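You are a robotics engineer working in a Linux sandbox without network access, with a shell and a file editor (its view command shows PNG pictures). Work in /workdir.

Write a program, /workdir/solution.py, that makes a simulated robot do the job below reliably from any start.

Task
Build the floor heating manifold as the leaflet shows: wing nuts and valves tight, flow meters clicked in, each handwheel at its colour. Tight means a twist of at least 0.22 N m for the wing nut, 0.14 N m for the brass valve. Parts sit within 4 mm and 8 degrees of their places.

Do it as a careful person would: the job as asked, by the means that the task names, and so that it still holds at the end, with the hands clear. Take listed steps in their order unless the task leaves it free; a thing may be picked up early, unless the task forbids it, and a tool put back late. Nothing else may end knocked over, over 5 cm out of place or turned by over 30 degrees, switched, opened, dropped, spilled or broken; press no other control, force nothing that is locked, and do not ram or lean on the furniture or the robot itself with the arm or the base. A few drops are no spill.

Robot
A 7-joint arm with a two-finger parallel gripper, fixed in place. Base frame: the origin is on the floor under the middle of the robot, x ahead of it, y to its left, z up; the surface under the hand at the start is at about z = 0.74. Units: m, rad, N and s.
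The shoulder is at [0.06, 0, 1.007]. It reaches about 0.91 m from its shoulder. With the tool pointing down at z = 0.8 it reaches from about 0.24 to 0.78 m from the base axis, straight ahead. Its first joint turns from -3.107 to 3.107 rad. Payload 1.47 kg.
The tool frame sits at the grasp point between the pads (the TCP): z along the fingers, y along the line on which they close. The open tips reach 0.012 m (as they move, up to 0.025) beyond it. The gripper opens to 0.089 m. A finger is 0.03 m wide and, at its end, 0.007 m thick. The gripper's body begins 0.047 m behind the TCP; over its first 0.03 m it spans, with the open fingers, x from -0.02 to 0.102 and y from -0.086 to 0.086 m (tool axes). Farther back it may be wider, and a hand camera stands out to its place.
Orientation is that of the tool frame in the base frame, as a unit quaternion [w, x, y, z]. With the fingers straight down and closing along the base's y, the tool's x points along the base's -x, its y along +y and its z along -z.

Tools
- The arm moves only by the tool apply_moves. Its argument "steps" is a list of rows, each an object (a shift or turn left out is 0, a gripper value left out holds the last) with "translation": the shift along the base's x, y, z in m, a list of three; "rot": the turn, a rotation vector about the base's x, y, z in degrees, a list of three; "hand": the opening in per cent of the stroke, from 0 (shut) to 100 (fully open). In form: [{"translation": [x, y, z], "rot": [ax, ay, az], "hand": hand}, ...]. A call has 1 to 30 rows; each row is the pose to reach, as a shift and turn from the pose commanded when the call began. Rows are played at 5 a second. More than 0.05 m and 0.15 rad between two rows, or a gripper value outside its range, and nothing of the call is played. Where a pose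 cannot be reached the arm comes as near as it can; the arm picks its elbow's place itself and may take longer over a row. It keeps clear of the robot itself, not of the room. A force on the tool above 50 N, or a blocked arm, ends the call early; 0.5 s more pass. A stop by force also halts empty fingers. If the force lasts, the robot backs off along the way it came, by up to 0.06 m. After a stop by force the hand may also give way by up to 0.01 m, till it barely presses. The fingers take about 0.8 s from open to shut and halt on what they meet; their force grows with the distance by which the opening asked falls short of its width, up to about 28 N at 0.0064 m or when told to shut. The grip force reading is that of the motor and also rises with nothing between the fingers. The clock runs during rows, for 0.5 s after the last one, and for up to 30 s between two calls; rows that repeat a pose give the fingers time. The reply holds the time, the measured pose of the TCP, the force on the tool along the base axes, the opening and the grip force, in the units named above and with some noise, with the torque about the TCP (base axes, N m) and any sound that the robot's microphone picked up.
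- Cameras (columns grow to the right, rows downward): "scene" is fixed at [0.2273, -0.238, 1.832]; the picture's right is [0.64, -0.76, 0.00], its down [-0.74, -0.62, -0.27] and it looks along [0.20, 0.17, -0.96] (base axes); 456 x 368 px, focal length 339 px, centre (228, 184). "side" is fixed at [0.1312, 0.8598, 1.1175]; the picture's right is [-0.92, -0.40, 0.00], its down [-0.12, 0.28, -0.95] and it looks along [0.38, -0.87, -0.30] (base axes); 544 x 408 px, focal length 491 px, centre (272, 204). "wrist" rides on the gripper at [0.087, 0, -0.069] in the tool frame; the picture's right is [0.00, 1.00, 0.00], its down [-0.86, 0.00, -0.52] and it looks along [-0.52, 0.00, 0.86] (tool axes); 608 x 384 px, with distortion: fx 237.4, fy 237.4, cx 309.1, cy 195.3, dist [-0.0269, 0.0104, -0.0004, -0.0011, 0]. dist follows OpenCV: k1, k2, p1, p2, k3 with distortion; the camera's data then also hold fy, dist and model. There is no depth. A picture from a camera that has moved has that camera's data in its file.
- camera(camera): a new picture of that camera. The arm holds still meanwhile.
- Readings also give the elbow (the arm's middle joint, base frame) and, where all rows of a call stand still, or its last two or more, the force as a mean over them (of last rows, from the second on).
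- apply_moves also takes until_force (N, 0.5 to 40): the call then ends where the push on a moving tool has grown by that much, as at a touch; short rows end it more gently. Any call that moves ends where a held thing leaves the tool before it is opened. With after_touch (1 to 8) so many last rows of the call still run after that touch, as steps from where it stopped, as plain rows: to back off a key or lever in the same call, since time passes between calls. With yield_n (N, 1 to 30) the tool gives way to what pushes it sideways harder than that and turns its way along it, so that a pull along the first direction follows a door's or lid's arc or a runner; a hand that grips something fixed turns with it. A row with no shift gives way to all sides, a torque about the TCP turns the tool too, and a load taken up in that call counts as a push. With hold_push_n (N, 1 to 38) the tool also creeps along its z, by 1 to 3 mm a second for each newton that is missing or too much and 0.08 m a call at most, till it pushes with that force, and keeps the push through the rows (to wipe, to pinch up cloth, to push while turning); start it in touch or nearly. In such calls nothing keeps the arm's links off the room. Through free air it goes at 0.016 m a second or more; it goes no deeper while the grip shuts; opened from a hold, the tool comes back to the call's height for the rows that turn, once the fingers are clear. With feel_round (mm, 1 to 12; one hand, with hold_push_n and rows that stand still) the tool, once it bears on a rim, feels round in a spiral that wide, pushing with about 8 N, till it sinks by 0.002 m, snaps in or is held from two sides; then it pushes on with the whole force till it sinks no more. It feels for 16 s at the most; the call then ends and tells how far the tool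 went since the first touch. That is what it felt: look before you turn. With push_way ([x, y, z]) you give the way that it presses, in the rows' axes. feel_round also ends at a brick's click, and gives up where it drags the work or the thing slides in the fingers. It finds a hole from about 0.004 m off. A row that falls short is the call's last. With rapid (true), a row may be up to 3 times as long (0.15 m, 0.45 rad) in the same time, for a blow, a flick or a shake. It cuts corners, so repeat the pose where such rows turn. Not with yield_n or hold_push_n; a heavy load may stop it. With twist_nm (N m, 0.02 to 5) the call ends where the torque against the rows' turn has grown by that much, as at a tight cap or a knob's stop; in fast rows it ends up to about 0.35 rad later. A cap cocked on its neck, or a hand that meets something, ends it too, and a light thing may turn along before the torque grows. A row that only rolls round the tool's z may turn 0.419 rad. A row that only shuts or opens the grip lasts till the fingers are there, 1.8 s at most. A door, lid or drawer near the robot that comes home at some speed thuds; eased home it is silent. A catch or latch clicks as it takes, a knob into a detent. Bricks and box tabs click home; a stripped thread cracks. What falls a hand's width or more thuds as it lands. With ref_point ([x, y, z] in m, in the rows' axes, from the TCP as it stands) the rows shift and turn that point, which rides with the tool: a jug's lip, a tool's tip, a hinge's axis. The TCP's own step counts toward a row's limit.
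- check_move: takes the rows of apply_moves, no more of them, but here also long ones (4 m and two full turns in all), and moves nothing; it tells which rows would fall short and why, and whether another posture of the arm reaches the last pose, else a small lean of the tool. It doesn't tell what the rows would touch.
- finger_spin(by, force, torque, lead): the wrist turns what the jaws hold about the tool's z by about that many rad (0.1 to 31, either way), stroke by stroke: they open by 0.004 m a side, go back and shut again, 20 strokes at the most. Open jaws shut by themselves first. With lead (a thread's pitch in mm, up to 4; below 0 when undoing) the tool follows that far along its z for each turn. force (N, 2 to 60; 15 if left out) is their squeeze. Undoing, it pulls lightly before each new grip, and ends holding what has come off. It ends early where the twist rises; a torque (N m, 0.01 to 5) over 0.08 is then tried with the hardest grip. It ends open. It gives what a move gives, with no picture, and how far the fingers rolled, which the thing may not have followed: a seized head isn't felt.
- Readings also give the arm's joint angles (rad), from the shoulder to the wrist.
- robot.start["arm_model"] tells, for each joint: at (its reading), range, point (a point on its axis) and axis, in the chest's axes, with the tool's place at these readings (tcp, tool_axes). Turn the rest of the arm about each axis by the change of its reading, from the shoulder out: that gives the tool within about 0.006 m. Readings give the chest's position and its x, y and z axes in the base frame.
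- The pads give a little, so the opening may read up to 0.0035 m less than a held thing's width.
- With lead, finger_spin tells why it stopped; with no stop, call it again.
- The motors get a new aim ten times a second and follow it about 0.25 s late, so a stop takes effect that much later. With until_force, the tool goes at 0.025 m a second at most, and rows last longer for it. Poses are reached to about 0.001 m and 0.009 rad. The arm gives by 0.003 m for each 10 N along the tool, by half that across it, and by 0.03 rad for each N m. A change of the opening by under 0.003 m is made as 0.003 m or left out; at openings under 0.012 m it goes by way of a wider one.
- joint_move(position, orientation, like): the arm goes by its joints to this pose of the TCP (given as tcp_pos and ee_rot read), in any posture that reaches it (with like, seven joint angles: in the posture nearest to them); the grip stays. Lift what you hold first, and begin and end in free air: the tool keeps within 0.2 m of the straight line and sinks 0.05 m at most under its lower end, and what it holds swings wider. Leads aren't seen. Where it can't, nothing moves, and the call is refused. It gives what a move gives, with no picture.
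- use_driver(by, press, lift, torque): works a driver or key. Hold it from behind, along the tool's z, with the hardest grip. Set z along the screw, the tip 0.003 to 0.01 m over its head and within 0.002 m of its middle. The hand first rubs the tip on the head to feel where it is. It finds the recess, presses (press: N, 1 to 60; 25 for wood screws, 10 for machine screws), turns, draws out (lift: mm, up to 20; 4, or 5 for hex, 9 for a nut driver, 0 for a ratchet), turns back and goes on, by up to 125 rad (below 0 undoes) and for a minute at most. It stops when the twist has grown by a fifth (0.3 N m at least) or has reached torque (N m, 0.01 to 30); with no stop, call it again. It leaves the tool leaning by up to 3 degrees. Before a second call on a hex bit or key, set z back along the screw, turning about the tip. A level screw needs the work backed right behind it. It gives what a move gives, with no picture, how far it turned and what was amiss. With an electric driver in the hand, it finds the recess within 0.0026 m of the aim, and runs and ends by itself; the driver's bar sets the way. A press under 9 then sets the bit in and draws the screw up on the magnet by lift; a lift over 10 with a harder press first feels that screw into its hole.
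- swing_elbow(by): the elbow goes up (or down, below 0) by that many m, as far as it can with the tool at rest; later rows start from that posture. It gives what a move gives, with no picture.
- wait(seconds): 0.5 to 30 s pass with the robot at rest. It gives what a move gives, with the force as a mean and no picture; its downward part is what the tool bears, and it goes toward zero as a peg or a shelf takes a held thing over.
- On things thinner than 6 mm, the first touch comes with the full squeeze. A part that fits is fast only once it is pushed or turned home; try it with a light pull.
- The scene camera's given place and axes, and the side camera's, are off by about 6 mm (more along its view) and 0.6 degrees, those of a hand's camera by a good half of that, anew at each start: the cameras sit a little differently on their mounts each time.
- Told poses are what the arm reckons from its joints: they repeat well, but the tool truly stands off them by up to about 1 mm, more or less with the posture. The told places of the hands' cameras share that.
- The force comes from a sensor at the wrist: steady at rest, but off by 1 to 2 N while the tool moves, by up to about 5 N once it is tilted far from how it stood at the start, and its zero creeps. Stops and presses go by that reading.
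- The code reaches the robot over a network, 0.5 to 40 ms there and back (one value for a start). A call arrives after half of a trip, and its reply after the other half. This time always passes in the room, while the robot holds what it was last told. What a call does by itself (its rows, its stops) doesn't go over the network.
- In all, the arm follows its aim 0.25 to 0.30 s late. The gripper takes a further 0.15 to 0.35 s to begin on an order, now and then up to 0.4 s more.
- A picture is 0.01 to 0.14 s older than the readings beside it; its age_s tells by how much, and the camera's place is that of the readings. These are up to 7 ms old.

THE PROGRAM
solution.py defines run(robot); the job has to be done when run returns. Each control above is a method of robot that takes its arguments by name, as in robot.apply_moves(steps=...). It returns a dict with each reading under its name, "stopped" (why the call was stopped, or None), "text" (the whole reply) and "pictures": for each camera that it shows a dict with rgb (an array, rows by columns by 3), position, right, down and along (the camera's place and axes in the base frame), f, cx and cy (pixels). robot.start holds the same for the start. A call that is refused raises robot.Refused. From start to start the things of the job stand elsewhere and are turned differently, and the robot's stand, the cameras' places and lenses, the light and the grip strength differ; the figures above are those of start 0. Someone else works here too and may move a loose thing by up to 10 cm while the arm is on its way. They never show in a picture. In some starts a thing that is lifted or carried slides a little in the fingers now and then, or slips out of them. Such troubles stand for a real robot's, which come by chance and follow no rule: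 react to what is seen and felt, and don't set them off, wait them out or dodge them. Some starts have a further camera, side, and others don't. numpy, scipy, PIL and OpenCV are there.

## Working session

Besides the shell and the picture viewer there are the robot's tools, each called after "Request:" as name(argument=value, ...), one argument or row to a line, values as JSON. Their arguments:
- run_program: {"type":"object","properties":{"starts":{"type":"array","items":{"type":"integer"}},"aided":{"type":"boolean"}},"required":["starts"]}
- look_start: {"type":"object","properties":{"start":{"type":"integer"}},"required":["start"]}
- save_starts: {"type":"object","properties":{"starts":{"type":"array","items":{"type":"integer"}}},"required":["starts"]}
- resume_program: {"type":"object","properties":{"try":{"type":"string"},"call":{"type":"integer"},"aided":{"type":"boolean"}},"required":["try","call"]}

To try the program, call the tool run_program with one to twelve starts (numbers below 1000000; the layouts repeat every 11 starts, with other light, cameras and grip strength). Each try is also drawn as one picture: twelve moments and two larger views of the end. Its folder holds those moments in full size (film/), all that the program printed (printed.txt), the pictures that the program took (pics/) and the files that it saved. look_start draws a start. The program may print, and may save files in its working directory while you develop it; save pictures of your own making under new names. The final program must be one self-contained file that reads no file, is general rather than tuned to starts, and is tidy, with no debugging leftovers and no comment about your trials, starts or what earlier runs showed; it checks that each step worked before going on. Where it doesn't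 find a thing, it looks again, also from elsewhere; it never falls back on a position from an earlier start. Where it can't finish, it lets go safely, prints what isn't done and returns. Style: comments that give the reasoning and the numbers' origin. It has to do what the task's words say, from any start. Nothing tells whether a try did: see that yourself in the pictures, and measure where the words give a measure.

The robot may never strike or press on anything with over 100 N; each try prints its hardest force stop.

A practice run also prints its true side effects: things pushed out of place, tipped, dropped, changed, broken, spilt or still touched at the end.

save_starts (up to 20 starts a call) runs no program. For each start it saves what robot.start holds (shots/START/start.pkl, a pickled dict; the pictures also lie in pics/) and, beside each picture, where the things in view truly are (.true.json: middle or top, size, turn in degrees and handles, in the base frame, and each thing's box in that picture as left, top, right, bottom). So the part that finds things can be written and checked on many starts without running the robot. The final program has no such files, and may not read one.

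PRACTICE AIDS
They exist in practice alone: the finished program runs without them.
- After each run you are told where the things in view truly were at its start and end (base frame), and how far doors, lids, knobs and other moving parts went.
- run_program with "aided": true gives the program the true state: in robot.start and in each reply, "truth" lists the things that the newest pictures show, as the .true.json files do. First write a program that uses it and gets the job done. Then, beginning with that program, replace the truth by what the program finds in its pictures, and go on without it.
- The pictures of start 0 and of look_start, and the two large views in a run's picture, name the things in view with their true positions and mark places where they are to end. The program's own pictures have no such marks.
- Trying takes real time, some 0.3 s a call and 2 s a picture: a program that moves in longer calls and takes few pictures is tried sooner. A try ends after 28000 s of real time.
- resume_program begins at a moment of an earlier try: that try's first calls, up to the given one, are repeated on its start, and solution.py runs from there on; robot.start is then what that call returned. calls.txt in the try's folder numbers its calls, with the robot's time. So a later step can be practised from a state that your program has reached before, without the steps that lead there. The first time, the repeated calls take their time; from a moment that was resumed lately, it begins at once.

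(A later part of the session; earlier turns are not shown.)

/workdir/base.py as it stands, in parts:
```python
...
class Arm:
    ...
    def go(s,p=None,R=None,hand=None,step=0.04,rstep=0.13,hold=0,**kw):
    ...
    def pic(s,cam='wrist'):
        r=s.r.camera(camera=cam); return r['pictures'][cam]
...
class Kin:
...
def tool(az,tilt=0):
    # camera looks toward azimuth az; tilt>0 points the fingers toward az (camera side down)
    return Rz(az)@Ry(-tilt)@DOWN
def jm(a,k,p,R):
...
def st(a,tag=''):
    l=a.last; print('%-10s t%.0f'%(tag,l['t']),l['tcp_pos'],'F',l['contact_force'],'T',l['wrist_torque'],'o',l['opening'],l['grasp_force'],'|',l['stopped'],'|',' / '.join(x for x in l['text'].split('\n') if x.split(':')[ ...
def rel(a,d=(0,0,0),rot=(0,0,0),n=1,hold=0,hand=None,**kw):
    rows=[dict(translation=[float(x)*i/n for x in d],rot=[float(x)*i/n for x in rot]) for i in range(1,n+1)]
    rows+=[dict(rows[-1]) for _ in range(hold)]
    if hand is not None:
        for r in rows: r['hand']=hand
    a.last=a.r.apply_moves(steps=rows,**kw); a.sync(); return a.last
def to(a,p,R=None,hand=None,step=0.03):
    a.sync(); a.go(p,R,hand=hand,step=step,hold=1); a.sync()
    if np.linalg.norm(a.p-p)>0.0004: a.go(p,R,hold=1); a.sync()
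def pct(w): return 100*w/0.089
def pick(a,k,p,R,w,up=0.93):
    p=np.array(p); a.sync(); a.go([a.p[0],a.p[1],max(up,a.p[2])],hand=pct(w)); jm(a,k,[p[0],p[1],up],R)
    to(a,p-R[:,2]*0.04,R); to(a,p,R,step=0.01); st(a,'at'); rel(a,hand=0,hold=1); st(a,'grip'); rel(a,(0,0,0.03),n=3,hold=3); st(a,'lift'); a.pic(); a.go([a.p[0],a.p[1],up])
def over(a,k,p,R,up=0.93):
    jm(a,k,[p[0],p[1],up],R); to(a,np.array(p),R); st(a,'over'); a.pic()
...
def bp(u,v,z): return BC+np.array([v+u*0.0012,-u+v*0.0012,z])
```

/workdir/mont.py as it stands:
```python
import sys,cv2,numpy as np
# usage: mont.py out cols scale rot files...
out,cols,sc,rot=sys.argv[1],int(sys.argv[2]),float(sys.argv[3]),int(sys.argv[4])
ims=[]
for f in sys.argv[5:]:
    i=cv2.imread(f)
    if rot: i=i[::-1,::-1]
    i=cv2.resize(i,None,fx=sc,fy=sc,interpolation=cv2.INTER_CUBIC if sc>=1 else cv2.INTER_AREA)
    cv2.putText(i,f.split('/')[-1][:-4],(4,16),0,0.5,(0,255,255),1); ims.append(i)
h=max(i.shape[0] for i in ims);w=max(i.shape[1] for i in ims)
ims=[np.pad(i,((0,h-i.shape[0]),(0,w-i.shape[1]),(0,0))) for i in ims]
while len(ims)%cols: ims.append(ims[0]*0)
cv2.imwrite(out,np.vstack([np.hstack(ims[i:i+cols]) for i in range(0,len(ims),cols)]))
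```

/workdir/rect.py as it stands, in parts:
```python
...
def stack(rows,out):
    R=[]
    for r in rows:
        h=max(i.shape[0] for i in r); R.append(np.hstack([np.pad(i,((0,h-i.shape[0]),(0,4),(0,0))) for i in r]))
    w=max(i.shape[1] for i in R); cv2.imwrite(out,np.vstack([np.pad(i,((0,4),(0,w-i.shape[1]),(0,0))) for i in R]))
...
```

Request:
run_program(
  starts=[0],
)

```text
start 0: the program ran to its end; ended at 271 s after 130 calls; force stops 0; side effects: none; picture: runs/005_start0/film.png
truly, at the start (base frame, m): blue return bar middle [0.506, 0.29, 0.762], turned 3.0 degrees; red supply bar middle [0.475, 0.394, 0.762], turned -7.0 degrees; clamp strap middle [0.284, 0.1, 0.747], turned -15.0 degrees; clamp strap middle [0.265, -0.299, 0.747], turned -165.0 degrees; yellow handwheel middle [0.432, -0.374, 0.751], turned -159.0 degrees; green handwheel middle [0.344, -0.171, 0.751], turned -70.0 degrees; orange handwheel middle [0.364, -0.453, 0.751], turned -133.0 degrees; purple handwheel middle [0.418, -0.239, 0.751], turned 17.0 degrees; wing nut middle [0.331, -0.078, 0.748], turned -165.0 degrees; wing nut middle [0.347, -0.299, 0.748], turned -7.0 degrees; brass valve middle [0.462, -0.194, 0.751], turned 147.0 degrees; flow meter middle [0.641, -0.147, 0.752], turned -41.0 degrees; brass valve middle [0.5, -0.257, 0.768], turned -90.0 degrees; flow meter middle [0.56, -0.257, 0.777], turned -90.0 degrees; brass valve middle [0.5, -0.311, 0.768], turned -90.0 degrees; flow meter middle [0.74, -0.225, 0.752], turned -7.0 degrees
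truly, at the end (base frame, m): blue return bar middle [0.418, 0.049, 0.794], turned -90.0 degrees; red supply bar middle [0.522, 0.048, 0.794], turned -90.0 degrees; clamp strap middle [0.475, 0.165, 0.807], turned 90.0 degrees; clamp strap middle [0.476, -0.084, 0.807], turned -91.0 degrees; yellow handwheel middle [0.422, 0.116, 0.847], turned -155.0 degrees; green handwheel middle [0.344, -0.171, 0.751], turned -70.0 degrees; orange handwheel middle [0.364, -0.453, 0.751], turned -133.0 degrees; purple handwheel middle [0.418, -0.239, 0.751], turned 17.0 degrees; wing nut middle [0.331, -0.078, 0.748], turned -165.0 degrees; wing nut middle [0.347, -0.299, 0.748], turned -7.0 degrees; brass valve middle [0.462, -0.194, 0.751], turned 147.0 degrees; flow meter middle [0.641, -0.147, 0.752], turned -41.0 degrees; brass valve middle [0.423, 0.116, 0.829], turned 42.0 degrees; flow meter middle [0.527, 0.115, 0.839], turned -91.0 degrees; brass valve middle [0.5, -0.311, 0.768], turned -90.0 degrees; flow meter middle [0.74, -0.225, 0.752], turned -7.0 degrees
0.026, 0.717, 1.302]
spin       t229 [0.4218, 0.1166, 0.8463] F [-0.6, 0.0, -0.1] T [0.0, -0.1, 0.0] o 0.0351 0.0 | the twist at the wrist rose to the torque asked for | mean force: [-0.44, 0.12, -0.04] / fingers rolled: 9.913 / strokes: 5 / stopped: the twist at the wrist rose to the torque asked for
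[0.075, -0.098, 0.239, 2.529, 0.033, 0.714, 1.625]
spin       t241 [0.4217, 0.1163, 0.8464] F [-0.4, 0.1, 0.3] T [-0.01, -0.07, 0.01] o 0.0351 0.1 | the twist at the wrist rose to the torque asked for | mean force: [-0.28, 0.19, 0.23] / fingers rolled: 0.017 / strokes: 2 / stopped: the twist at the wrist rose to the torque asked for
[0.073, -0.099, 0.239, 2.531, 0.033, 0.714, 1.646]
jm 5.3s [-0.79  0.22  0.    1.87 -0.    1.05 -2.36] [-0.75  0.22 -0.04  1.87  0.02  1.05 -2.37] [-0.0001 -0.0005 -0.0001] None
at         t254 [0.4322, -0.3742, 0.7714] F [-0.5, 0.2, 0.1] T [-0.01, -0.08, 0.0] o 0.0501 0.0 | None | 
grip       t256 [0.4318, -0.3737, 0.7715] F [-0.3, -0.2, 0.0] T [0.03, -0.04, 0.01] o 0.03 28.3 | None | mean force: [-0.43, -0.04, 0.25]
lift       t258 [0.432, -0.3736, 0.8016] F [-0.4, -0.2, -0.1] T [0.04, -0.06, 0.0] o 0.03 28.3 | None | mean force: [-0.36, -0.18, 0.01]
jm 2.2s [ 0.31 -0.26 -0.    2.42 -0.    0.98 -1.26] [ 0.3  -0.26  0.01  2.42  0.    0.98 -1.27] [-0.0001  0.0006 -0.0001] None
over       t263 [0.4227, 0.1144, 0.8842] F [-0.3, -0.1, -0.1] T [0.03, -0.05, 0.01] o 0.03 28.2 | None | 
down       t265 [0.4226, 0.1143, 0.8794] F [-0.8, -0.1, 0.7] T [0.02, -0.07, 0.01] o 0.03 28.3 | stopped in row 4: the force on the tool changed by as much as was asked; the commanded pose now lies on the row's line, as far along as the tool got | stopped in row 4: the force on the tool changed by as much as was asked; the commanded pose now lies on the row's line, as far along as the tool got
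push       t268 [0.4249, 0.1156, 0.8763] F [-9.9, -3.4, 28.5] T [0.0, 0.38, 0.01] o 0.0303 27.9 | None | mean force: [-8.95, -2.83, 25.5]
pull       t269 [0.4232, 0.1156, 0.8666] F [0.4, 0.4, -2.2] T [0.05, -0.14, 0.01] o 0.0303 28.1 | stopped in row 3: the force on the tool changed by as much as was asked; the commanded pose now lies on the row's line, as far along as the tool got | stopped in row 3: the force on the tool changed by as much as was asked; the commanded pose now lies on the row's line, as far along as the tool got
open       t270 [0.4226, 0.1148, 0.8676] F [-0.5, -0.1, 0.1] T [0.02, -0.09, 0.01] o 0.0447 0.1 | None | mean force: [-0.3, 0.09, -0.42]
```

```bash
cd /workdir; grep -v '^jm' runs/005_start0/printed.txt | sed 's/stopped in row \([0-9]*\): the force on[^|]*/STOP\1 /g' | cut -c1-260 | head -42; P=runs/005_start0/pics; python3 mont.py v/a.png 4 0.75 1 $(ls $P/*wrist.png | tail -n +2 | awk 'NR==1||NR==2||NR==3||NR==7||NR==8||NR==9||NR>=13')
```

```text
at         t8 [0.5121, 0.2954, 0.7804] F [-0.3, 0.2, 0.4] T [-0.03, -0.04, 0.0] o 0.06 0.0 | None | 
grip       t10 [0.5121, 0.2954, 0.7805] F [-0.4, 0.1, 1.1] T [-0.09, 0.16, -0.07] o 0.0339 27.6 | None | mean force: [-0.32, 0.21, 0.52]
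lift       t12 [0.5123, 0.296, 0.8106] F [-0.1, 0.1, -5.5] T [-0.01, -0.02, 0.0] o 0.0339 27.9 | None | mean force: [-0.18, 0.06, -5.25]
over       t18 [0.4237, 0.0396, 0.8325] F [-0.3, 0.1, -5.1] T [-0.03, -0.05, 0.0] o 0.0339 27.7 | None | 
down       t20 [0.4228, 0.0399, 0.8127] F [-0.5, 0.2, -5.3] T [-0.04, -0.04, 0.02] o 0.0339 28.0 | STOP9 | STOP9 
open       t22 [0.4232, 0.0392, 0.8128] F [-0.3, 0.1, 0.4] T [-0.02, -0.05, 0.0] o 0.0549 0.2 | None | mean force: [-0.86, 0.27, -0.39]
at         t30 [0.482, 0.3985, 0.7812] F [-0.3, 0.2, 0.5] T [-0.04, -0.05, 0.01] o 0.0597 0.1 | None | 
grip       t32 [0.4821, 0.3983, 0.7813] F [0.1, -0.1, 0.8] T [0.02, 0.25, 0.1] o 0.0339 27.9 | None | mean force: [-0.17, 0.01, 0.67]
lift       t34 [0.4827, 0.3985, 0.8111] F [-0.1, 0.1, -5.2] T [-0.01, -0.04, 0.0] o 0.0339 27.7 | None | mean force: [-0.1, 0.06, -4.92]
over       t41 [0.5265, 0.0398, 0.8321] F [-0.1, 0.0, -5.2] T [-0.01, -0.01, 0.01] o 0.0339 27.7 | None | 
down       t44 [0.5263, 0.0402, 0.8134] F [-1.1, 0.3, -4.9] T [0.0, -0.04, 0.11] o 0.0339 27.8 | STOP9 | STOP9 
open       t45 [0.5262, 0.0402, 0.8134] F [-0.3, -0.1, 0.1] T [0.02, -0.04, 0.0] o 0.0549 0.0 | None | mean force: [-0.53, -0.06, -0.56]
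at         t58 [0.2837, 0.1, 0.7705] F [-0.4, 0.4, 0.4] T [-0.06, -0.06, 0.0] o 0.0495 0.0 | None | 
grip       t59 [0.284, 0.1001, 0.7706] F [-1.4, -0.5, 3.4] T [-0.35, 0.11, -0.04] o 0.0219 28.0 | None | mean force: [-0.5, 0.08, 0.65]
lift       t61 [0.2834, 0.1, 0.8006] F [-0.3, 0.2, -0.9] T [-0.03, -0.05, 0.0] o 0.0219 27.8 | None | mean force: [-0.51, 0.04, -0.81]
over       t68 [0.4748, 0.1649, 0.8517] F [-0.5, -0.1, -1.0] T [0.01, -0.07, 0.01] o 0.0219 28.0 | None | 
down       t69 [0.474, 0.1645, 0.8434] F [-0.7, 0.3, -0.9] T [0.0, -0.08, 0.01] o 0.0219 27.7 | STOP5 | STOP5 
open       t71 [0.4745, 0.1646, 0.8438] F [-0.3, 0.0, 0.5] T [0.0, -0.05, 0.01] o 0.0405 0.0 | None | mean force: [-0.42, 0.17, 0.09]
at         t81 [0.2652, -0.2978, 0.7715] F [-0.3, 0.2, 0.5] T [-0.03, -0.04, 0.0] o 0.0504 0.0 | None | 
grip       t82 [0.2653, -0.298, 0.7714] F [-0.3, -0.2, 0.1] T [-0.05, -0.09, 0.01] o 0.0219 27.6 | None | mean force: [-0.47, 0.05, 0.42]
lift       t84 [0.2655, -0.2981, 0.8015] F [-0.5, 0.2, -0.8] T [-0.04, -0.07, 0.01] o 0.0219 27.5 | None | mean force: [-0.52, 0.39, -0.74]
over       t90 [0.4747, -0.0859, 0.8525] F [-0.7, 0.2, -1.0] T [-0.03, -0.11, 0.01] o 0.0219 28.3 | None | 
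down       t92 [0.475, -0.0852, 0.8358] F [-1.0, 0.2, 0.8] T [0.01, -0.08, 0.02] o 0.0219 27.9 | STOP8 | STOP8 
open       t93 [0.475, -0.0852, 0.8358] F [-0.4, -0.2, 0.5] T [0.04, -0.06, 0.02] o 0.0405 0.0 | None | mean force: [-0.59, 0.1, 0.52]
at         t104 [0.5605, -0.2576, 0.7853] F [-0.3, 0.0, 0.2] T [0.0, -0.05, 0.01] o 0.0453 0.0 | None | 
grip       t106 [0.5605, -0.2576, 0.7853] F [-0.3, 0.2, 0.3] T [-0.03, -0.07, 0.01] o 0.0249 28.1 | None | mean force: [-0.3, 0.15, 0.29]
lift       t108 [0.5607, -0.2569, 0.8154] F [-0.2, 0.2, -0.1] T [-0.03, -0.02, 0.01] o 0.0249 28.1 | None | mean force: [-0.28, 0.28, -0.03]
over       t113 [0.5265, 0.1151, 0.8583] F [-0.5, 0.2, 0.1] T [-0.03, -0.07, 0.01] o 0.0249 28.1 | None | 
down       t114 [0.5267, 0.1146, 0.8522] F [-0.4, 0.0, -0.1] T [-0.01, -0.07, 0.02] o 0.0249 28.2 | STOP6 | STOP6 
push       t117 [0.5281, 0.1141, 0.8498] F [-12.9, -5.1, 30.1] T [-0.07, 0.16, 0.04] o 0.0249 28.1 | None | mean force: [-11.93, -4.16, 25.19]
pull       t118 [0.5263, 0.1146, 0.8421] F [-1.2, -0.1, -1.8] T [-0.01, -0.08, 0.03] o 0.0249 27.8 | STOP3 | heard: snap / STOP3 
open       t120 [0.5268, 0.1148, 0.843] F [-0.2, 0.1, 0.3] T [-0.01, -0.04, 0.01] o 0.0405 0.1 | None | mean force: [-0.5, 0.09, -0.4]
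at         t129 [0.5003, -0.2584, 0.7842] F [-0.5, 0.3, 0.4] T [-0.05, -0.08, 0.02] o 0.0453 0.1 | None | 
grip       t131 [0.5003, -0.2584, 0.7842] F [-0.5, 0.2, 0.4] T [-0.03, -0.07, 0.02] o 0.0228 27.7 | None | mean force: [-0.43, 0.22, 0.4]
lift       t133 [0.5004, -0.2578, 0.8137] F [-0.4, 0.1, -0.4] T [-0.02, -0.05, 0.02] o 0.0228 27.8 | None | mean force: [-0.32, 0.18, -0.25]
over       t139 [0.422, 0.1137, 0.8573] F [-0.1, 0.1, -0.4] T [-0.02, -0.02, 0.01] o 0.0228 28.0 | None | 
down       t141 [0.4223, 0.1134, 0.8513] F [-0.1, 0.3, -0.8] T [-0.02, -0.05, 0.01] o 0.0231 27.8 | STOP5 | STOP5 
spin       t182 [0.4219, 0.1165, 0.8493] F [-0.3, 0.1, 0.2] T [-0.01, -0.05, 0.01] o 0.0351 0.1 | None | mean force: [-0.37, 0.0, 0.22] / fingers rolled: 12.008 / strokes: 5
[0.098, -0.106, 0.218, 2.531, 0.026, 0.717, 1.302]
spin       t229 [0.4218, 0.1166, 0.8463] F [-0.6, 0.0, -0.1] T [0.0, -0.1, 0.0] o 0.0351 0.0 | the twist at the wrist rose to the torque asked for | mean force: [-0.44, 0.12, -0.04] / fingers rolled: 9.913 / strokes: 5 / stopped: the twist at the wrist rose to
[0.075, -0.098, 0.239, 2.529, 0.033, 0.714, 1.625]
spin       t241 [0.4217, 0.1163, 0.8464] F [-0.4, 0.1, 0.3] T [-0.01, -0.07, 0.01] o 0.0351 0.1 | the twist at the wrist rose to the torque asked for | mean force: [-0.28, 0.19, 0.23] / fingers rolled: 0.017 / strokes: 2 / stopped: the twist at the wrist rose 
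```

View /workdir/v/a.png

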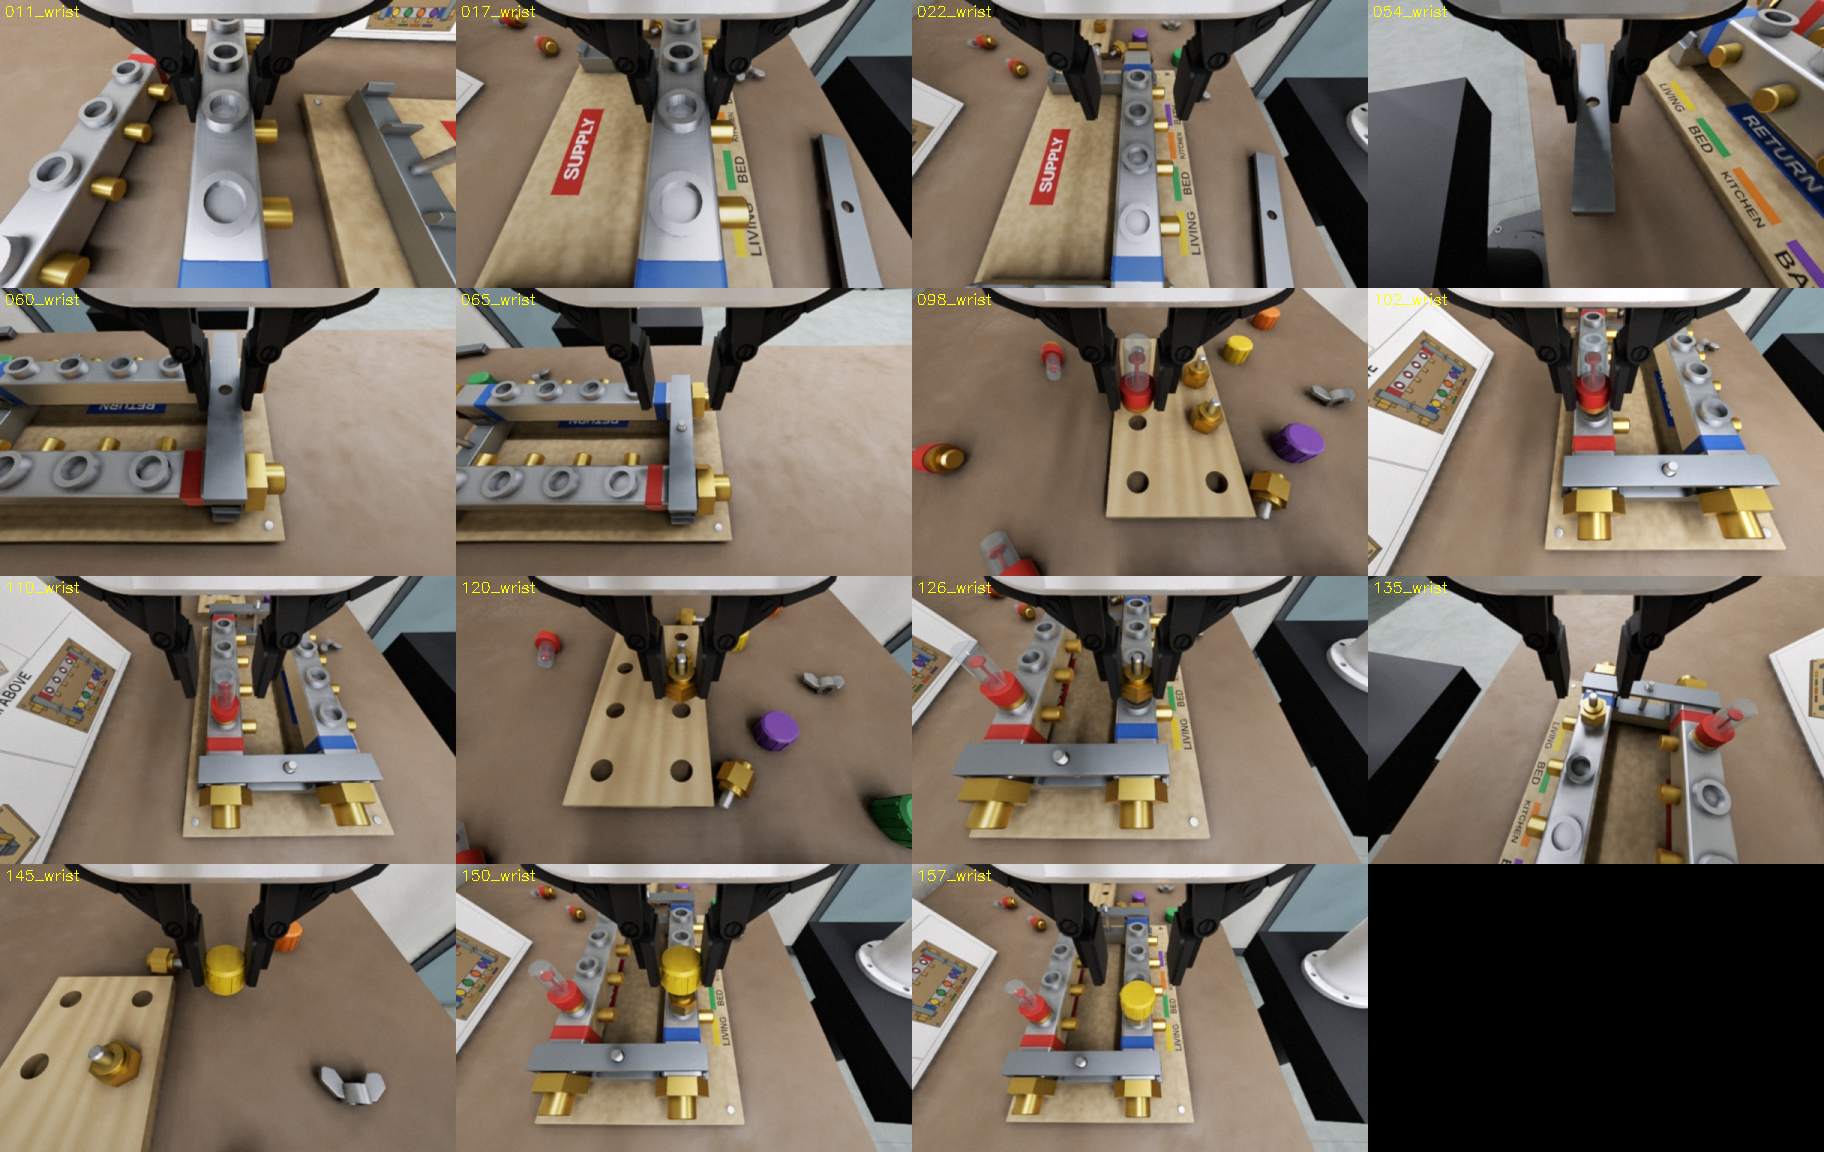

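```bash
cd /workdir; grep -n . runs/005_start0/calls.txt | sed -n '62,76p' | cut -d: -f2 | tr '\n' ';'; cat >> base.py <<'EOF'
def dirv(a,el=0): a=np.radians(a);el=np.radians(el); return np.array([np.cos(a)*np.cos(el),np.sin(a)*np.cos(el),np.sin(el)])
def tip(w): return 0.012-0.04204+np.sqrt(0.055**2-(0.035465-(0.0889-w)/2)**2)
def sidegrasp(C,ax,phi,e,w,width):
    n=np.array([0,0,1.])-ax*ax[2]; n/=np.linalg.norm(n); phi*=D
    z=-(ax*np.cos(phi)+n*np.sin(phi)); x=ax*np.sin(phi)-n*np.cos(phi); R=np.stack([x,np.cross(z,x),z],1)
    loc=np.array([0.015-e,0,tip(width)-w]); return C-R@loc,R,loc
def stand(a,k,xy,az,tilt,loc,h,w):
    R=tool(az*D,-tilt*D); p=np.array([xy[0],xy[1],0.74+h])-R@loc
    jm(a,k,[p[0],p[1],0.93],R); to(a,p+[0,0,0.006],R); st(a,'hover'); a.pic();a.pic('side'); print(a.last['elbow'],a.last['joint angles'])
    rel(a,(0,0,-0.012),n=12,until_force=2); st(a,'down'); print(p); rel(a,hand=pct(w),hold=1); st(a,'open'); a.pic(); rel(a,-R[:,2]*0.04+[0,0,0.01],n=2); a.pic(); a.go([a.p[0],a.p[1],0.93])
EOF
cat base.py > solution.py; cat >> solution.py <<'EOF'
def run(robot):
    a=Arm(robot);k=Kin(robot.start)
    C=np.array([0.347,-0.299,0.748])+(0.0112-0.0155)*dirv(83)
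    p,R,loc=sidegrasp(C,dirv(-97),90,0.017,0.0063,0.042)
    pick(a,k,p,R,0.054)
    stand(a,k,(0.5,0.36),129,75,loc,0.0155*np.cos(15*D)+0.008*np.sin(15*D),0.054)
    C=np.array([0.641,-0.147,0.752])-0.008*dirv(-41,-9)
    p,R,loc=sidegrasp(C,dirv(-41,-9),75,0.013,0.005,0.025)
    pick(a,k,p,R,0.038)
    stand(a,k,(0.45,0.42),137,75,loc,0.0205,0.038)
    R=tool(90*D);jm(a,k,[0.48,0.38,0.92],R);to(a,np.array([0.48,0.38,0.85]),R);a.pic()
EOF
```

```text
62 84.2 s camera;63 85.6 s apply_moves;64 87.2 s joint_move;65 88.6 s apply_moves;66 89.6 s apply_moves;67 89.7 s camera;68 91.8 s apply_moves;69 93.4 s apply_moves;70 94.6 s apply_moves;71 94.6 s camera;72 96.2 s apply_moves;73 99.0 s joint_move;74 100.6 s apply_moves;75 101.6 s apply_moves;76 103.4 s apply_moves;
```

Request:
resume_program(
  try="005_start0",
  call=72,
)

```text
start 0: the program ran to its end; ended at 155 s after 46 calls; force stops 0; side effects: none; picture: runs/006_start0/film.png
truly, at the start (base frame, m): blue return bar middle [0.506, 0.29, 0.762], turned 3.0 degrees; red supply bar middle [0.475, 0.394, 0.762], turned -7.0 degrees; clamp strap middle [0.284, 0.1, 0.747], turned -15.0 degrees; clamp strap middle [0.265, -0.299, 0.747], turned -165.0 degrees; yellow handwheel middle [0.432, -0.374, 0.751], turned -159.0 degrees; green handwheel middle [0.344, -0.171, 0.751], turned -70.0 degrees; orange handwheel middle [0.364, -0.453, 0.751], turned -133.0 degrees; purple handwheel middle [0.418, -0.239, 0.751], turned 17.0 degrees; wing nut middle [0.331, -0.078, 0.748], turned -165.0 degrees; wing nut middle [0.347, -0.299, 0.748], turned -7.0 degrees; brass valve middle [0.462, -0.194, 0.751], turned 147.0 degrees; flow meter middle [0.641, -0.147, 0.752], turned -41.0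 degrees; brass valve middle [0.5, -0.257, 0.768], turned -90.0 degrees; flow meter middle [0.56, -0.257, 0.777], turned -90.0 degrees; brass valve middle [0.5, -0.311, 0.768], turned -90.0 degrees; flow meter middle [0.74, -0.225, 0.752], turned -7.0 degrees
truly, at the end (base frame, m): blue return bar middle [0.419, 0.047, 0.794], turned -90.0 degrees; red supply bar middle [0.522, 0.047, 0.794], turned -90.0 degrees; clamp strap middle [0.475, 0.165, 0.807], turned 90.0 degrees; clamp strap middle [0.476, -0.086, 0.807], turned -90.0 degrees; yellow handwheel middle [0.432, -0.374, 0.751], turned -159.0 degrees; green handwheel middle [0.344, -0.171, 0.751], turned -70.0 degrees; orange handwheel middle [0.364, -0.453, 0.751], turned -133.0 degrees; purple handwheel middle [0.418, -0.239, 0.751], turned 17.0 degrees; wing nut middle [0.331, -0.078, 0.748], turned -165.0 degrees; wing nut middle [0.483, 0.384, 0.748], turned 19.0 degrees; brass valve middle [0.462, -0.194, 0.751], turned 147.0 degrees; flow meter middle [0.45, 0.42, 0.769], turned 137.0 degrees; brass valve middle [0.5, -0.257, 0.768], turned -90.0 degrees; flow meter middle [0.56, -0.257, 0.777], turned -90.0 degrees; brass valve middle [0.5, -0.311, 0.768], turned -90.0 degrees; flow meter middle [0.74, -0.225, 0.752], turned -7.0 degrees
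09 [0.3464, -0.3051, 0.7954] F [-0.3, 0.2, -0.2] T [-0.03, -0.05, 0.0] o 0.0417 27.3 | None | mean force: [-0.42, 0.29, 0.03]
jm 4.0s [ 1.13  0.78 -0.    1.41 -1.09  1.76  2.3 ] [ 1.12  0.78  0.01  1.41 -1.1   1.76  2.3 ] [ 0.0005 -0.0005 -0.0003] None
hover      t118 [0.4908, 0.3723, 0.7714] F [2.2, -1.3, 7.6] T [0.5, 0.44, 0.01] o 0.0417 27.6 | None | 
[0.186, 0.256, 1.0919] [1.115, 1.103, -0.003, 1.292, -1.07, 1.649, 2.471]
down       t119 [0.4898, 0.3721, 0.7712] F [0.7, -0.5, 2.6] T [0.21, 0.13, 0.01] o 0.0417 27.3 | stopped in row 3: the force on the tool changed by as much as was asked; the commanded pose now lies on the row's line, as far along as the tool got | stopped in row 3: the force on the tool changed by as much as was asked; the commanded pose now lies on the row's line, as far along as the tool got
[0.48979029 0.37260795 0.76346   ]
open       t120 [0.4899, 0.3723, 0.7723] F [1.0, -0.3, 4.0] T [0.27, 0.2, 0.0] o 0.0543 0.1 | None | mean force: [0.9, -0.32, 3.8]
jm 3.0s [-0.32  0.97 -0.    0.67  0.17  1.89  0.42] [-0.33  0.98  0.03  0.66  0.14  1.89  0.43] [ 0.0005 -0.0003 -0.0003] None
at         t134 [0.6397, -0.1463, 0.7715] F [-0.1, 0.0, 0.4] T [-0.04, -0.05, 0.02] o 0.0375 0.0 | None | 
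grip       t135 [0.6407, -0.1455, 0.7715] F [-0.2, -0.1, 0.3] T [-0.01, -0.07, -0.01] o 0.0249 27.8 | None | mean force: [-0.18, -0.1, 0.39]
lift       t137 [0.6399, -0.1455, 0.8018] F [-0.4, 0.2, 0.0] T [-0.06, -0.08, 0.01] o 0.0249 28.0 | None | mean force: [-0.48, 0.06, 0.04]
jm 4.2s [ 1.27  0.8  -0.    1.38 -1.09  1.77  2.29] [ 1.26  0.79  0.01  1.38 -1.1   1.77  2.29] [0.0002 0.0001 0.0008] None
hover      t146 [0.4367, 0.4341, 0.7713] F [2.5, 0.3, 7.2] T [0.45, 0.5, -0.09] o 0.0249 27.7 | None | 
[0.1491, 0.2717, 1.0879] [1.255, 1.119, -0.005, 1.26, -1.07, 1.653, 2.463]
down       t147 [0.4364, 0.4337, 0.7713] F [0.6, 0.4, 2.4] T [0.19, 0.15, -0.03] o 0.0249 28.3 | stopped in row 2: the force on the tool changed by as much as was asked; the commanded pose now lies on the row's line, as far along as the tool got | stopped in row 2: the force on the tool changed by as much as was asked; the commanded pose now lies on the row's line, as far along as the tool got
[0.43560044 0.43342781 0.76370508]
open       t148 [0.4353, 0.4331, 0.7722] F [1.9, 0.3, 3.7] T [0.24, 0.2, -0.08] o 0.0375 0.2 | None | mean force: [1.63, 0.39, 3.54]
jm 2.0s [ 0.74  0.36 -0.    1.71  0.    1.07  2.31] [ 0.73  0.36  0.    1.71 -0.    1.07  2.31] [0.0001 0.0002 0.0001] None
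```

```bash
cd /workdir; P=runs/006_start0/pics; python3 mont.py v/a.png 4 0.75 0 $(ls $P/*.png | grep -v '/000' )
```

```text
(no output)
```

View /workdir/v/a.png

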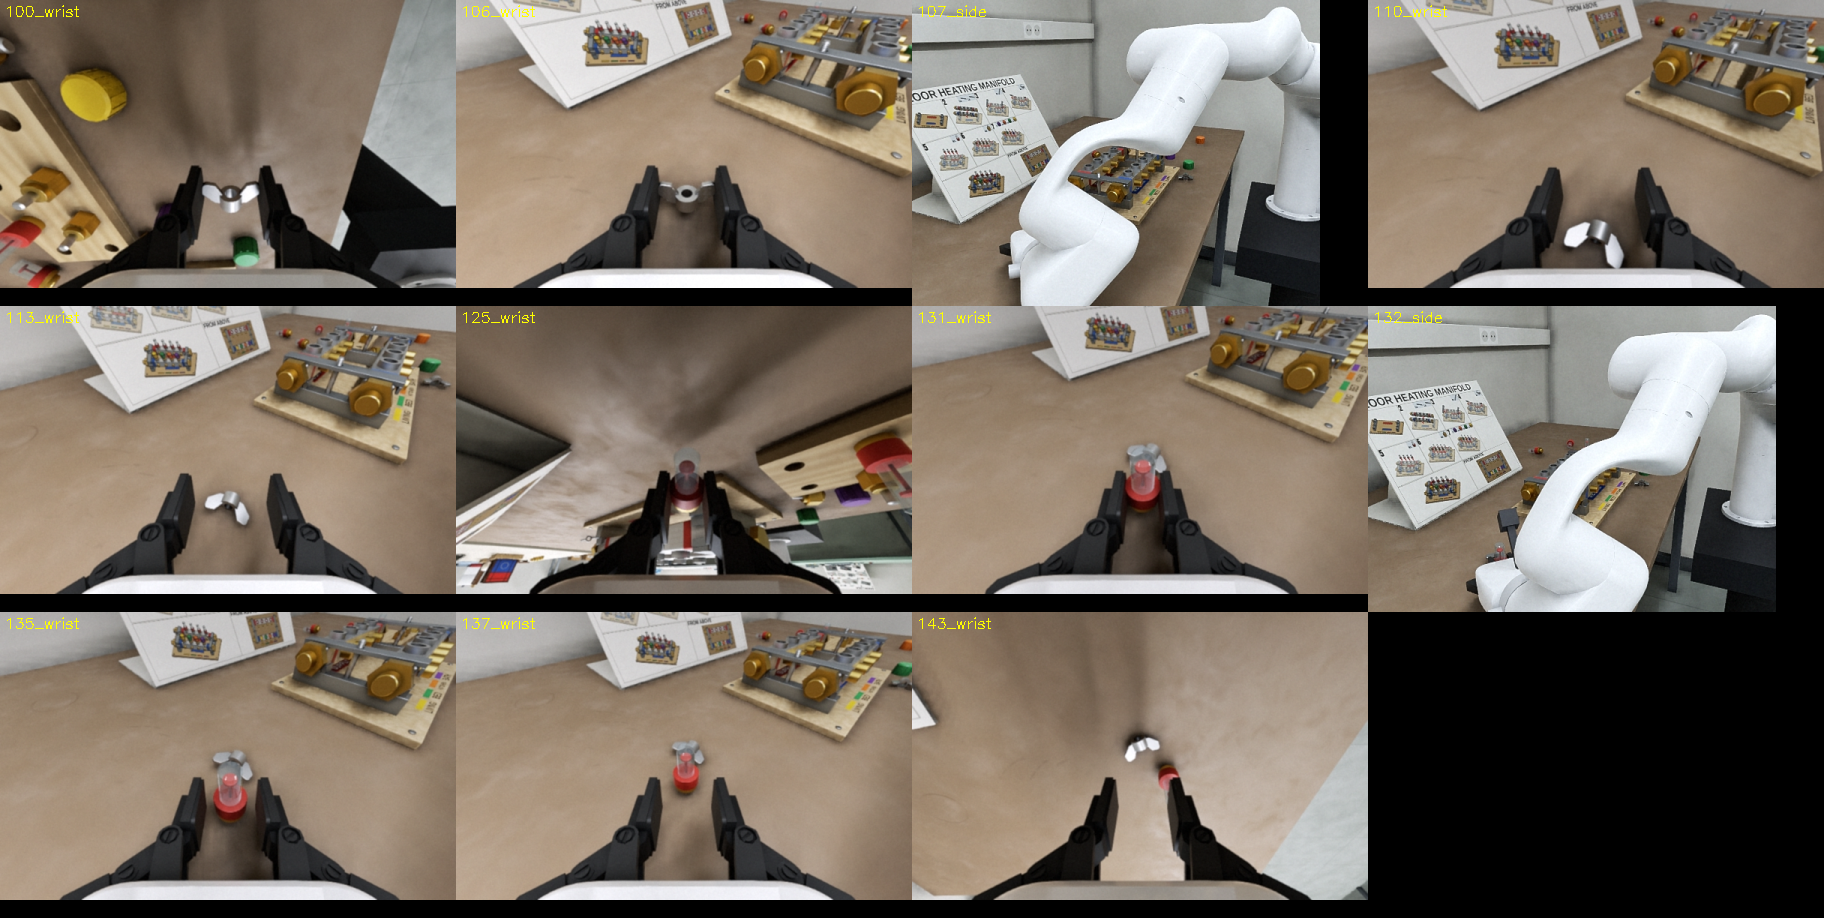

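```bash
cd /workdir; sed -i "s/l\['stopped'\],'|',/bool(l['stopped']),'|',/; s/if x.split(':')\[0\] not in (/if not x.startswith('stopped in row') and x.split(':')[0] not in (/" base.py; cat base.py > solution.py; cat >> solution.py <<'EOF'
def run(robot):
    a=Arm(robot);k=Kin(robot.start)
    C=np.array([0.347,-0.299,0.748])+(0.0112-0.0155)*dirv(83)
    p,R,loc=sidegrasp(C,dirv(-97),90,0.022,0.0063,0.042)
    pick(a,k,p,R,0.054)
    r=19*D
    stand(a,k,(0.5,0.36),129,71,loc,0.0155*np.cos(r)+0.008*np.sin(r),0.054)
    c=np.array([0.5,0.36,0.74])-dirv(129)*(0.008*np.cos(r)-0.0155*np.sin(r)-0.008)
    print(c,[t for t in a.last['truth'] if 'nut' in t['name']])
    R=tool(129*D); jm(a,k,[c[0],c[1],0.93],R); to(a,c+[0,0,0.06],R); a.pic();print([t for t in a.last['truth'] if 'nut' in t['name']])
    pick(a,k,c+[0,0,0.007+0.0236],R,0.054)
    over(a,k,bp(-0.125,0,0.822+0.0306+0.005),tool(90*D))
    rel(a,(0,0,-0.016),n=10,until_force=3); st(a,'down')
    rel(a,hold=10,hold_push_n=8,feel_round=3); st(a,'feel');a.pic()
    rel(a,rot=(0,0,-180),n=12,hold_push_n=3,twist_nm=0.1); st(a,'turn');print(a.last['joint angles'])
    for i in range(8):
        rel(a,hand=pct(0.056)); rel(a,rot=(0,0,180),n=8);
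        if i==0: a.pic()
        rel(a,hand=0); st(a,'grip')
        rel(a,(0,0,-0.0006),rot=(0,0,-180),n=12,twist_nm=0.1); st(a,'turn');print(a.last['joint angles'])
        if a.last['stopped']: break
    a.pic()
EOF
```

```text
(no output)
```

Request:
resume_program(
  try="005_start0",
  call=72,
  aided=true,
)

```text
start 0: the program ran to its end; ended at 172 s after 47 calls; force stops 0; side effects: hm nut2 is still touched; picture: runs/007_start0/film.png
truly, at the start (base frame, m): blue return bar middle [0.506, 0.29, 0.762], turned 3.0 degrees; red supply bar middle [0.475, 0.394, 0.762], turned -7.0 degrees; clamp strap middle [0.284, 0.1, 0.747], turned -15.0 degrees; clamp strap middle [0.265, -0.299, 0.747], turned -165.0 degrees; yellow handwheel middle [0.432, -0.374, 0.751], turned -159.0 degrees; green handwheel middle [0.344, -0.171, 0.751], turned -70.0 degrees; orange handwheel middle [0.364, -0.453, 0.751], turned -133.0 degrees; purple handwheel middle [0.418, -0.239, 0.751], turned 17.0 degrees; wing nut middle [0.331, -0.078, 0.748], turned -165.0 degrees; wing nut middle [0.347, -0.299, 0.748], turned -7.0 degrees; brass valve middle [0.462, -0.194, 0.751], turned 147.0 degrees; flow meter middle [0.641, -0.147, 0.752], turned -41.0 degrees; brass valve middle [0.5, -0.257, 0.768], turned -90.0 degrees; flow meter middle [0.56, -0.257, 0.777], turned -90.0 degrees; brass valve middle [0.5, -0.311, 0.768], turned -90.0 degrees; flow meter middle [0.74, -0.225, 0.752], turned -7.0 degrees
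truly, at the end (base frame, m): blue return bar middle [0.419, 0.047, 0.794], turned -90.0 degrees; red supply bar middle [0.522, 0.047, 0.794], turned -90.0 degrees; clamp strap middle [0.475, 0.165, 0.807], turned 90.0 degrees; clamp strap middle [0.476, -0.086, 0.807], turned -90.0 degrees; yellow handwheel middle [0.432, -0.374, 0.751], turned -159.0 degrees; green handwheel middle [0.344, -0.171, 0.751], turned -70.0 degrees; orange handwheel middle [0.364, -0.453, 0.751], turned -133.0 degrees; purple handwheel middle [0.418, -0.239, 0.751], turned 17.0 degrees; wing nut middle [0.331, -0.078, 0.748], turned -165.0 degrees; wing nut middle [0.475, 0.165, 0.832], turned -119.0 degrees; brass valve middle [0.462, -0.194, 0.751], turned 147.0 degrees; flow meter middle [0.641, -0.147, 0.752], turned -41.0 degrees; brass valve middle [0.5, -0.257, 0.768], turned -90.0 degrees; flow meter middle [0.56, -0.257, 0.777], turned -90.0 degrees; brass valve middle [0.5, -0.311, 0.768], turned -90.0 degrees; flow meter middle [0.74, -0.225, 0.752], turned -7.0 degrees
      t118 [0.4911, 0.3705, 0.7705] F [-0.3, 0.1, 0.0] T [0.03, -0.04, 0.04] o 0.0543 0.1 | False | mean force: [-0.31, 0.11, 0.07]
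[0.49654997 0.36426044 0.74      ] [{'name': 'wing nut', 'centre': [0.331, -0.078, 0.748], 'size': [0.042, 0.016, 0.021], 'yaw': -165.0, 'tilt': 90, 'foot_top_z': [0.74, 0.756]}, {'name': 'wing nut', 'centre': [0.496, 0.365, 0.751], 'size': [0.042, 0.016, 0.021], 'yaw': 41.0, 'tilt': 0, 'foot_top_z': [0.74, 0.761]}]
jm 1.9s [ 0.7   0.36 -0.    1.68  0.    1.1   1.59] [ 0.69  0.36  0.01  1.69 -0.    1.1   1.58] [-0.0003 -0.0002 -0.0007] None
[{'name': 'wing nut', 'centre': [0.331, -0.078, 0.748], 'size': [0.042, 0.016, 0.021], 'yaw': -165.0, 'tilt': 90, 'foot_top_z': [0.74, 0.756]}, {'name': 'wing nut', 'centre': [0.496, 0.365, 0.751], 'size': [0.042, 0.016, 0.021], 'yaw': 41.0, 'tilt': 0, 'foot_top_z': [0.74, 0.761]}]
jm 0.8s [ 0.7   0.36 -0.    1.68  0.    1.1   1.59] [ 0.69  0.36  0.01  1.68 -0.    1.1   1.59] [-0.     -0.0002 -0.0003] None
at         t135 [0.4964, 0.3639, 0.7706] F [-0.3, 0.0, 0.4] T [0.0, -0.04, 0.0] o 0.0543 0.1 | False | 
grip       t137 [0.4965, 0.364, 0.7707] F [-0.5, -0.1, 0.6] T [0.02, -0.06, 0.01] o 0.0417 28.0 | False | mean force: [-0.32, -0.13, 0.45]
lift       t139 [0.4964, 0.3637, 0.8009] F [-0.3, 0.0, 0.1] T [0.0, -0.04, 0.01] o 0.0417 27.8 | False | mean force: [-0.39, -0.09, 0.1]
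jm 1.5s [ 0.38 -0.04 -0.    2.19  0.    0.98  1.95] [ 0.54 -0.04 -0.16  2.2  -0.01  0.98  1.96] [-0.0002 -0.0003  0.0003] None
over       t144 [0.4742, 0.1645, 0.8575] F [-0.5, 0.1, -0.2] T [-0.02, -0.08, 0.01] o 0.0417 27.9 | False | 
down       t146 [0.4744, 0.1642, 0.8536] F [-0.5, -0.1, 0.6] T [0.0, -0.06, 0.01] o 0.0417 28.2 | True | 
feel       t163 [0.4734, 0.1631, 0.8509] F [11.4, -1.0, 4.5] T [0.02, 0.06, 0.01] o 0.0417 27.7 | False | mean force: [0.5, 0.32, 7.48] / the tool went since the first touch: [-0.0006, -0.0005, -0.0017]
turn       t164 [0.472, 0.1645, 0.8507] F [8.8, 0.7, 2.0] T [-0.36, -0.37, 0.0] o 0.0417 27.4 | False | out of reach, approached as far as the arm can: row 5 (row 5: joint 7 at its end (1 is at the shoulder); short by 0.0 m and 0.192 rad)
[0.555, 0.068, -0.168, 2.334, -0.014, 0.714, 3.065]
grip       t170 [0.4672, 0.1619, 0.8466] F [2.3, -2.2, 0.2] T [-0.02, -0.01, 0.02] o 0.0417 27.5 | False | mean force: [1.31, -1.65, 0.32]
turn       t172 [0.4672, 0.1689, 0.8463] F [0.5, 0.4, 0.2] T [-0.02, -0.04, -0.02] o 0.0417 28.0 | True | 
[0.426, 0.084, -0.037, 2.321, 0.023, 0.735, 0.888]
```

```bash
cd /workdir; grep -v '^jm\|^\[' runs/007_start0/printed.txt | cut -c1-200 | head -6; tail -22 runs/007_start0/calls.txt | tr '\n' ';'; P=runs/007_start0/pics; python3 -c "
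import cv2,glob,numpy as np
f=sorted(glob.glob('$P/*wrist.png'))[-6:]; print(f)
ims=[cv2.resize(cv2.imread(x)[::-1,::-1][20:220,190:410],None,fx=2.6,fy=2.6,interpolation=cv2.INTER_CUBIC) for x in f]
cv2.imwrite('v/a.png',np.vstack([np.hstack(ims[:3]),np.hstack(ims[3:])]))"
```

```text
at         t103 [0.3459, -0.3101, 0.7655] F [-0.5, 0.1, 0.4] T [-0.02, -0.08, 0.02] o 0.0543 0.1 | False | 
grip       t105 [0.3459, -0.3101, 0.7657] F [-0.5, 0.1, 0.3] T [-0.01, -0.08, 0.02] o 0.0417 28.1 | False | mean force: [-0.47, 0.11, 0.38]
lift       t107 [0.3459, -0.3105, 0.7951] F [-0.4, 0.1, 0.0] T [-0.03, -0.06, 0.0] o 0.0417 27.5 | False | mean force: [-0.28, 0.15, 0.15]
hover      t115 [0.4911, 0.3702, 0.7757] F [-0.2, -0.4, 0.0] T [0.08, -0.02, 0.07] o 0.0417 27.7 | False | 
down       t117 [0.4911, 0.3705, 0.7705] F [-0.3, 0.0, 0.5] T [0.04, -0.03, 0.06] o 0.0417 27.7 | True | 
open       t118 [0.4911, 0.3705, 0.7705] F [-0.3, 0.1, 0.0] T [0.03, -0.04, 0.04] o 0.0543 0.1 | False | mean force: [-0.31, 0.11, 0.07]
98 131.2 s apply_moves;99 132.2 s apply_moves;100 133.7 s apply_moves;101 134.7 s apply_moves;102 136.9 s apply_moves;103 138.7 s apply_moves;104 138.7 s camera;105 140.1 s apply_moves;106 141.6 s joint_move;107 143.0 s apply_moves;108 144.0 s apply_moves;109 144.1 s camera;110 145.6 s apply_moves;111 162.7 s apply_moves;112 162.8 s camera;113 164.4 s apply_moves;114 166.0 s apply_moves;115 168.2 s apply_moves;116 168.2 s camera;117 170.2 s apply_moves;118 171.8 s apply_moves;119 171.8 s camera;['runs/007_start0/pics/117_wrist.png', 'runs/007_start0/pics/128_wrist.png', 'runs/007_start0/pics/133_wrist.png', 'runs/007_start0/pics/138_wrist.png', 'runs/007_start0/pics/142_wrist.png', 'runs/007_start0/pics/146_wrist.png']
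```

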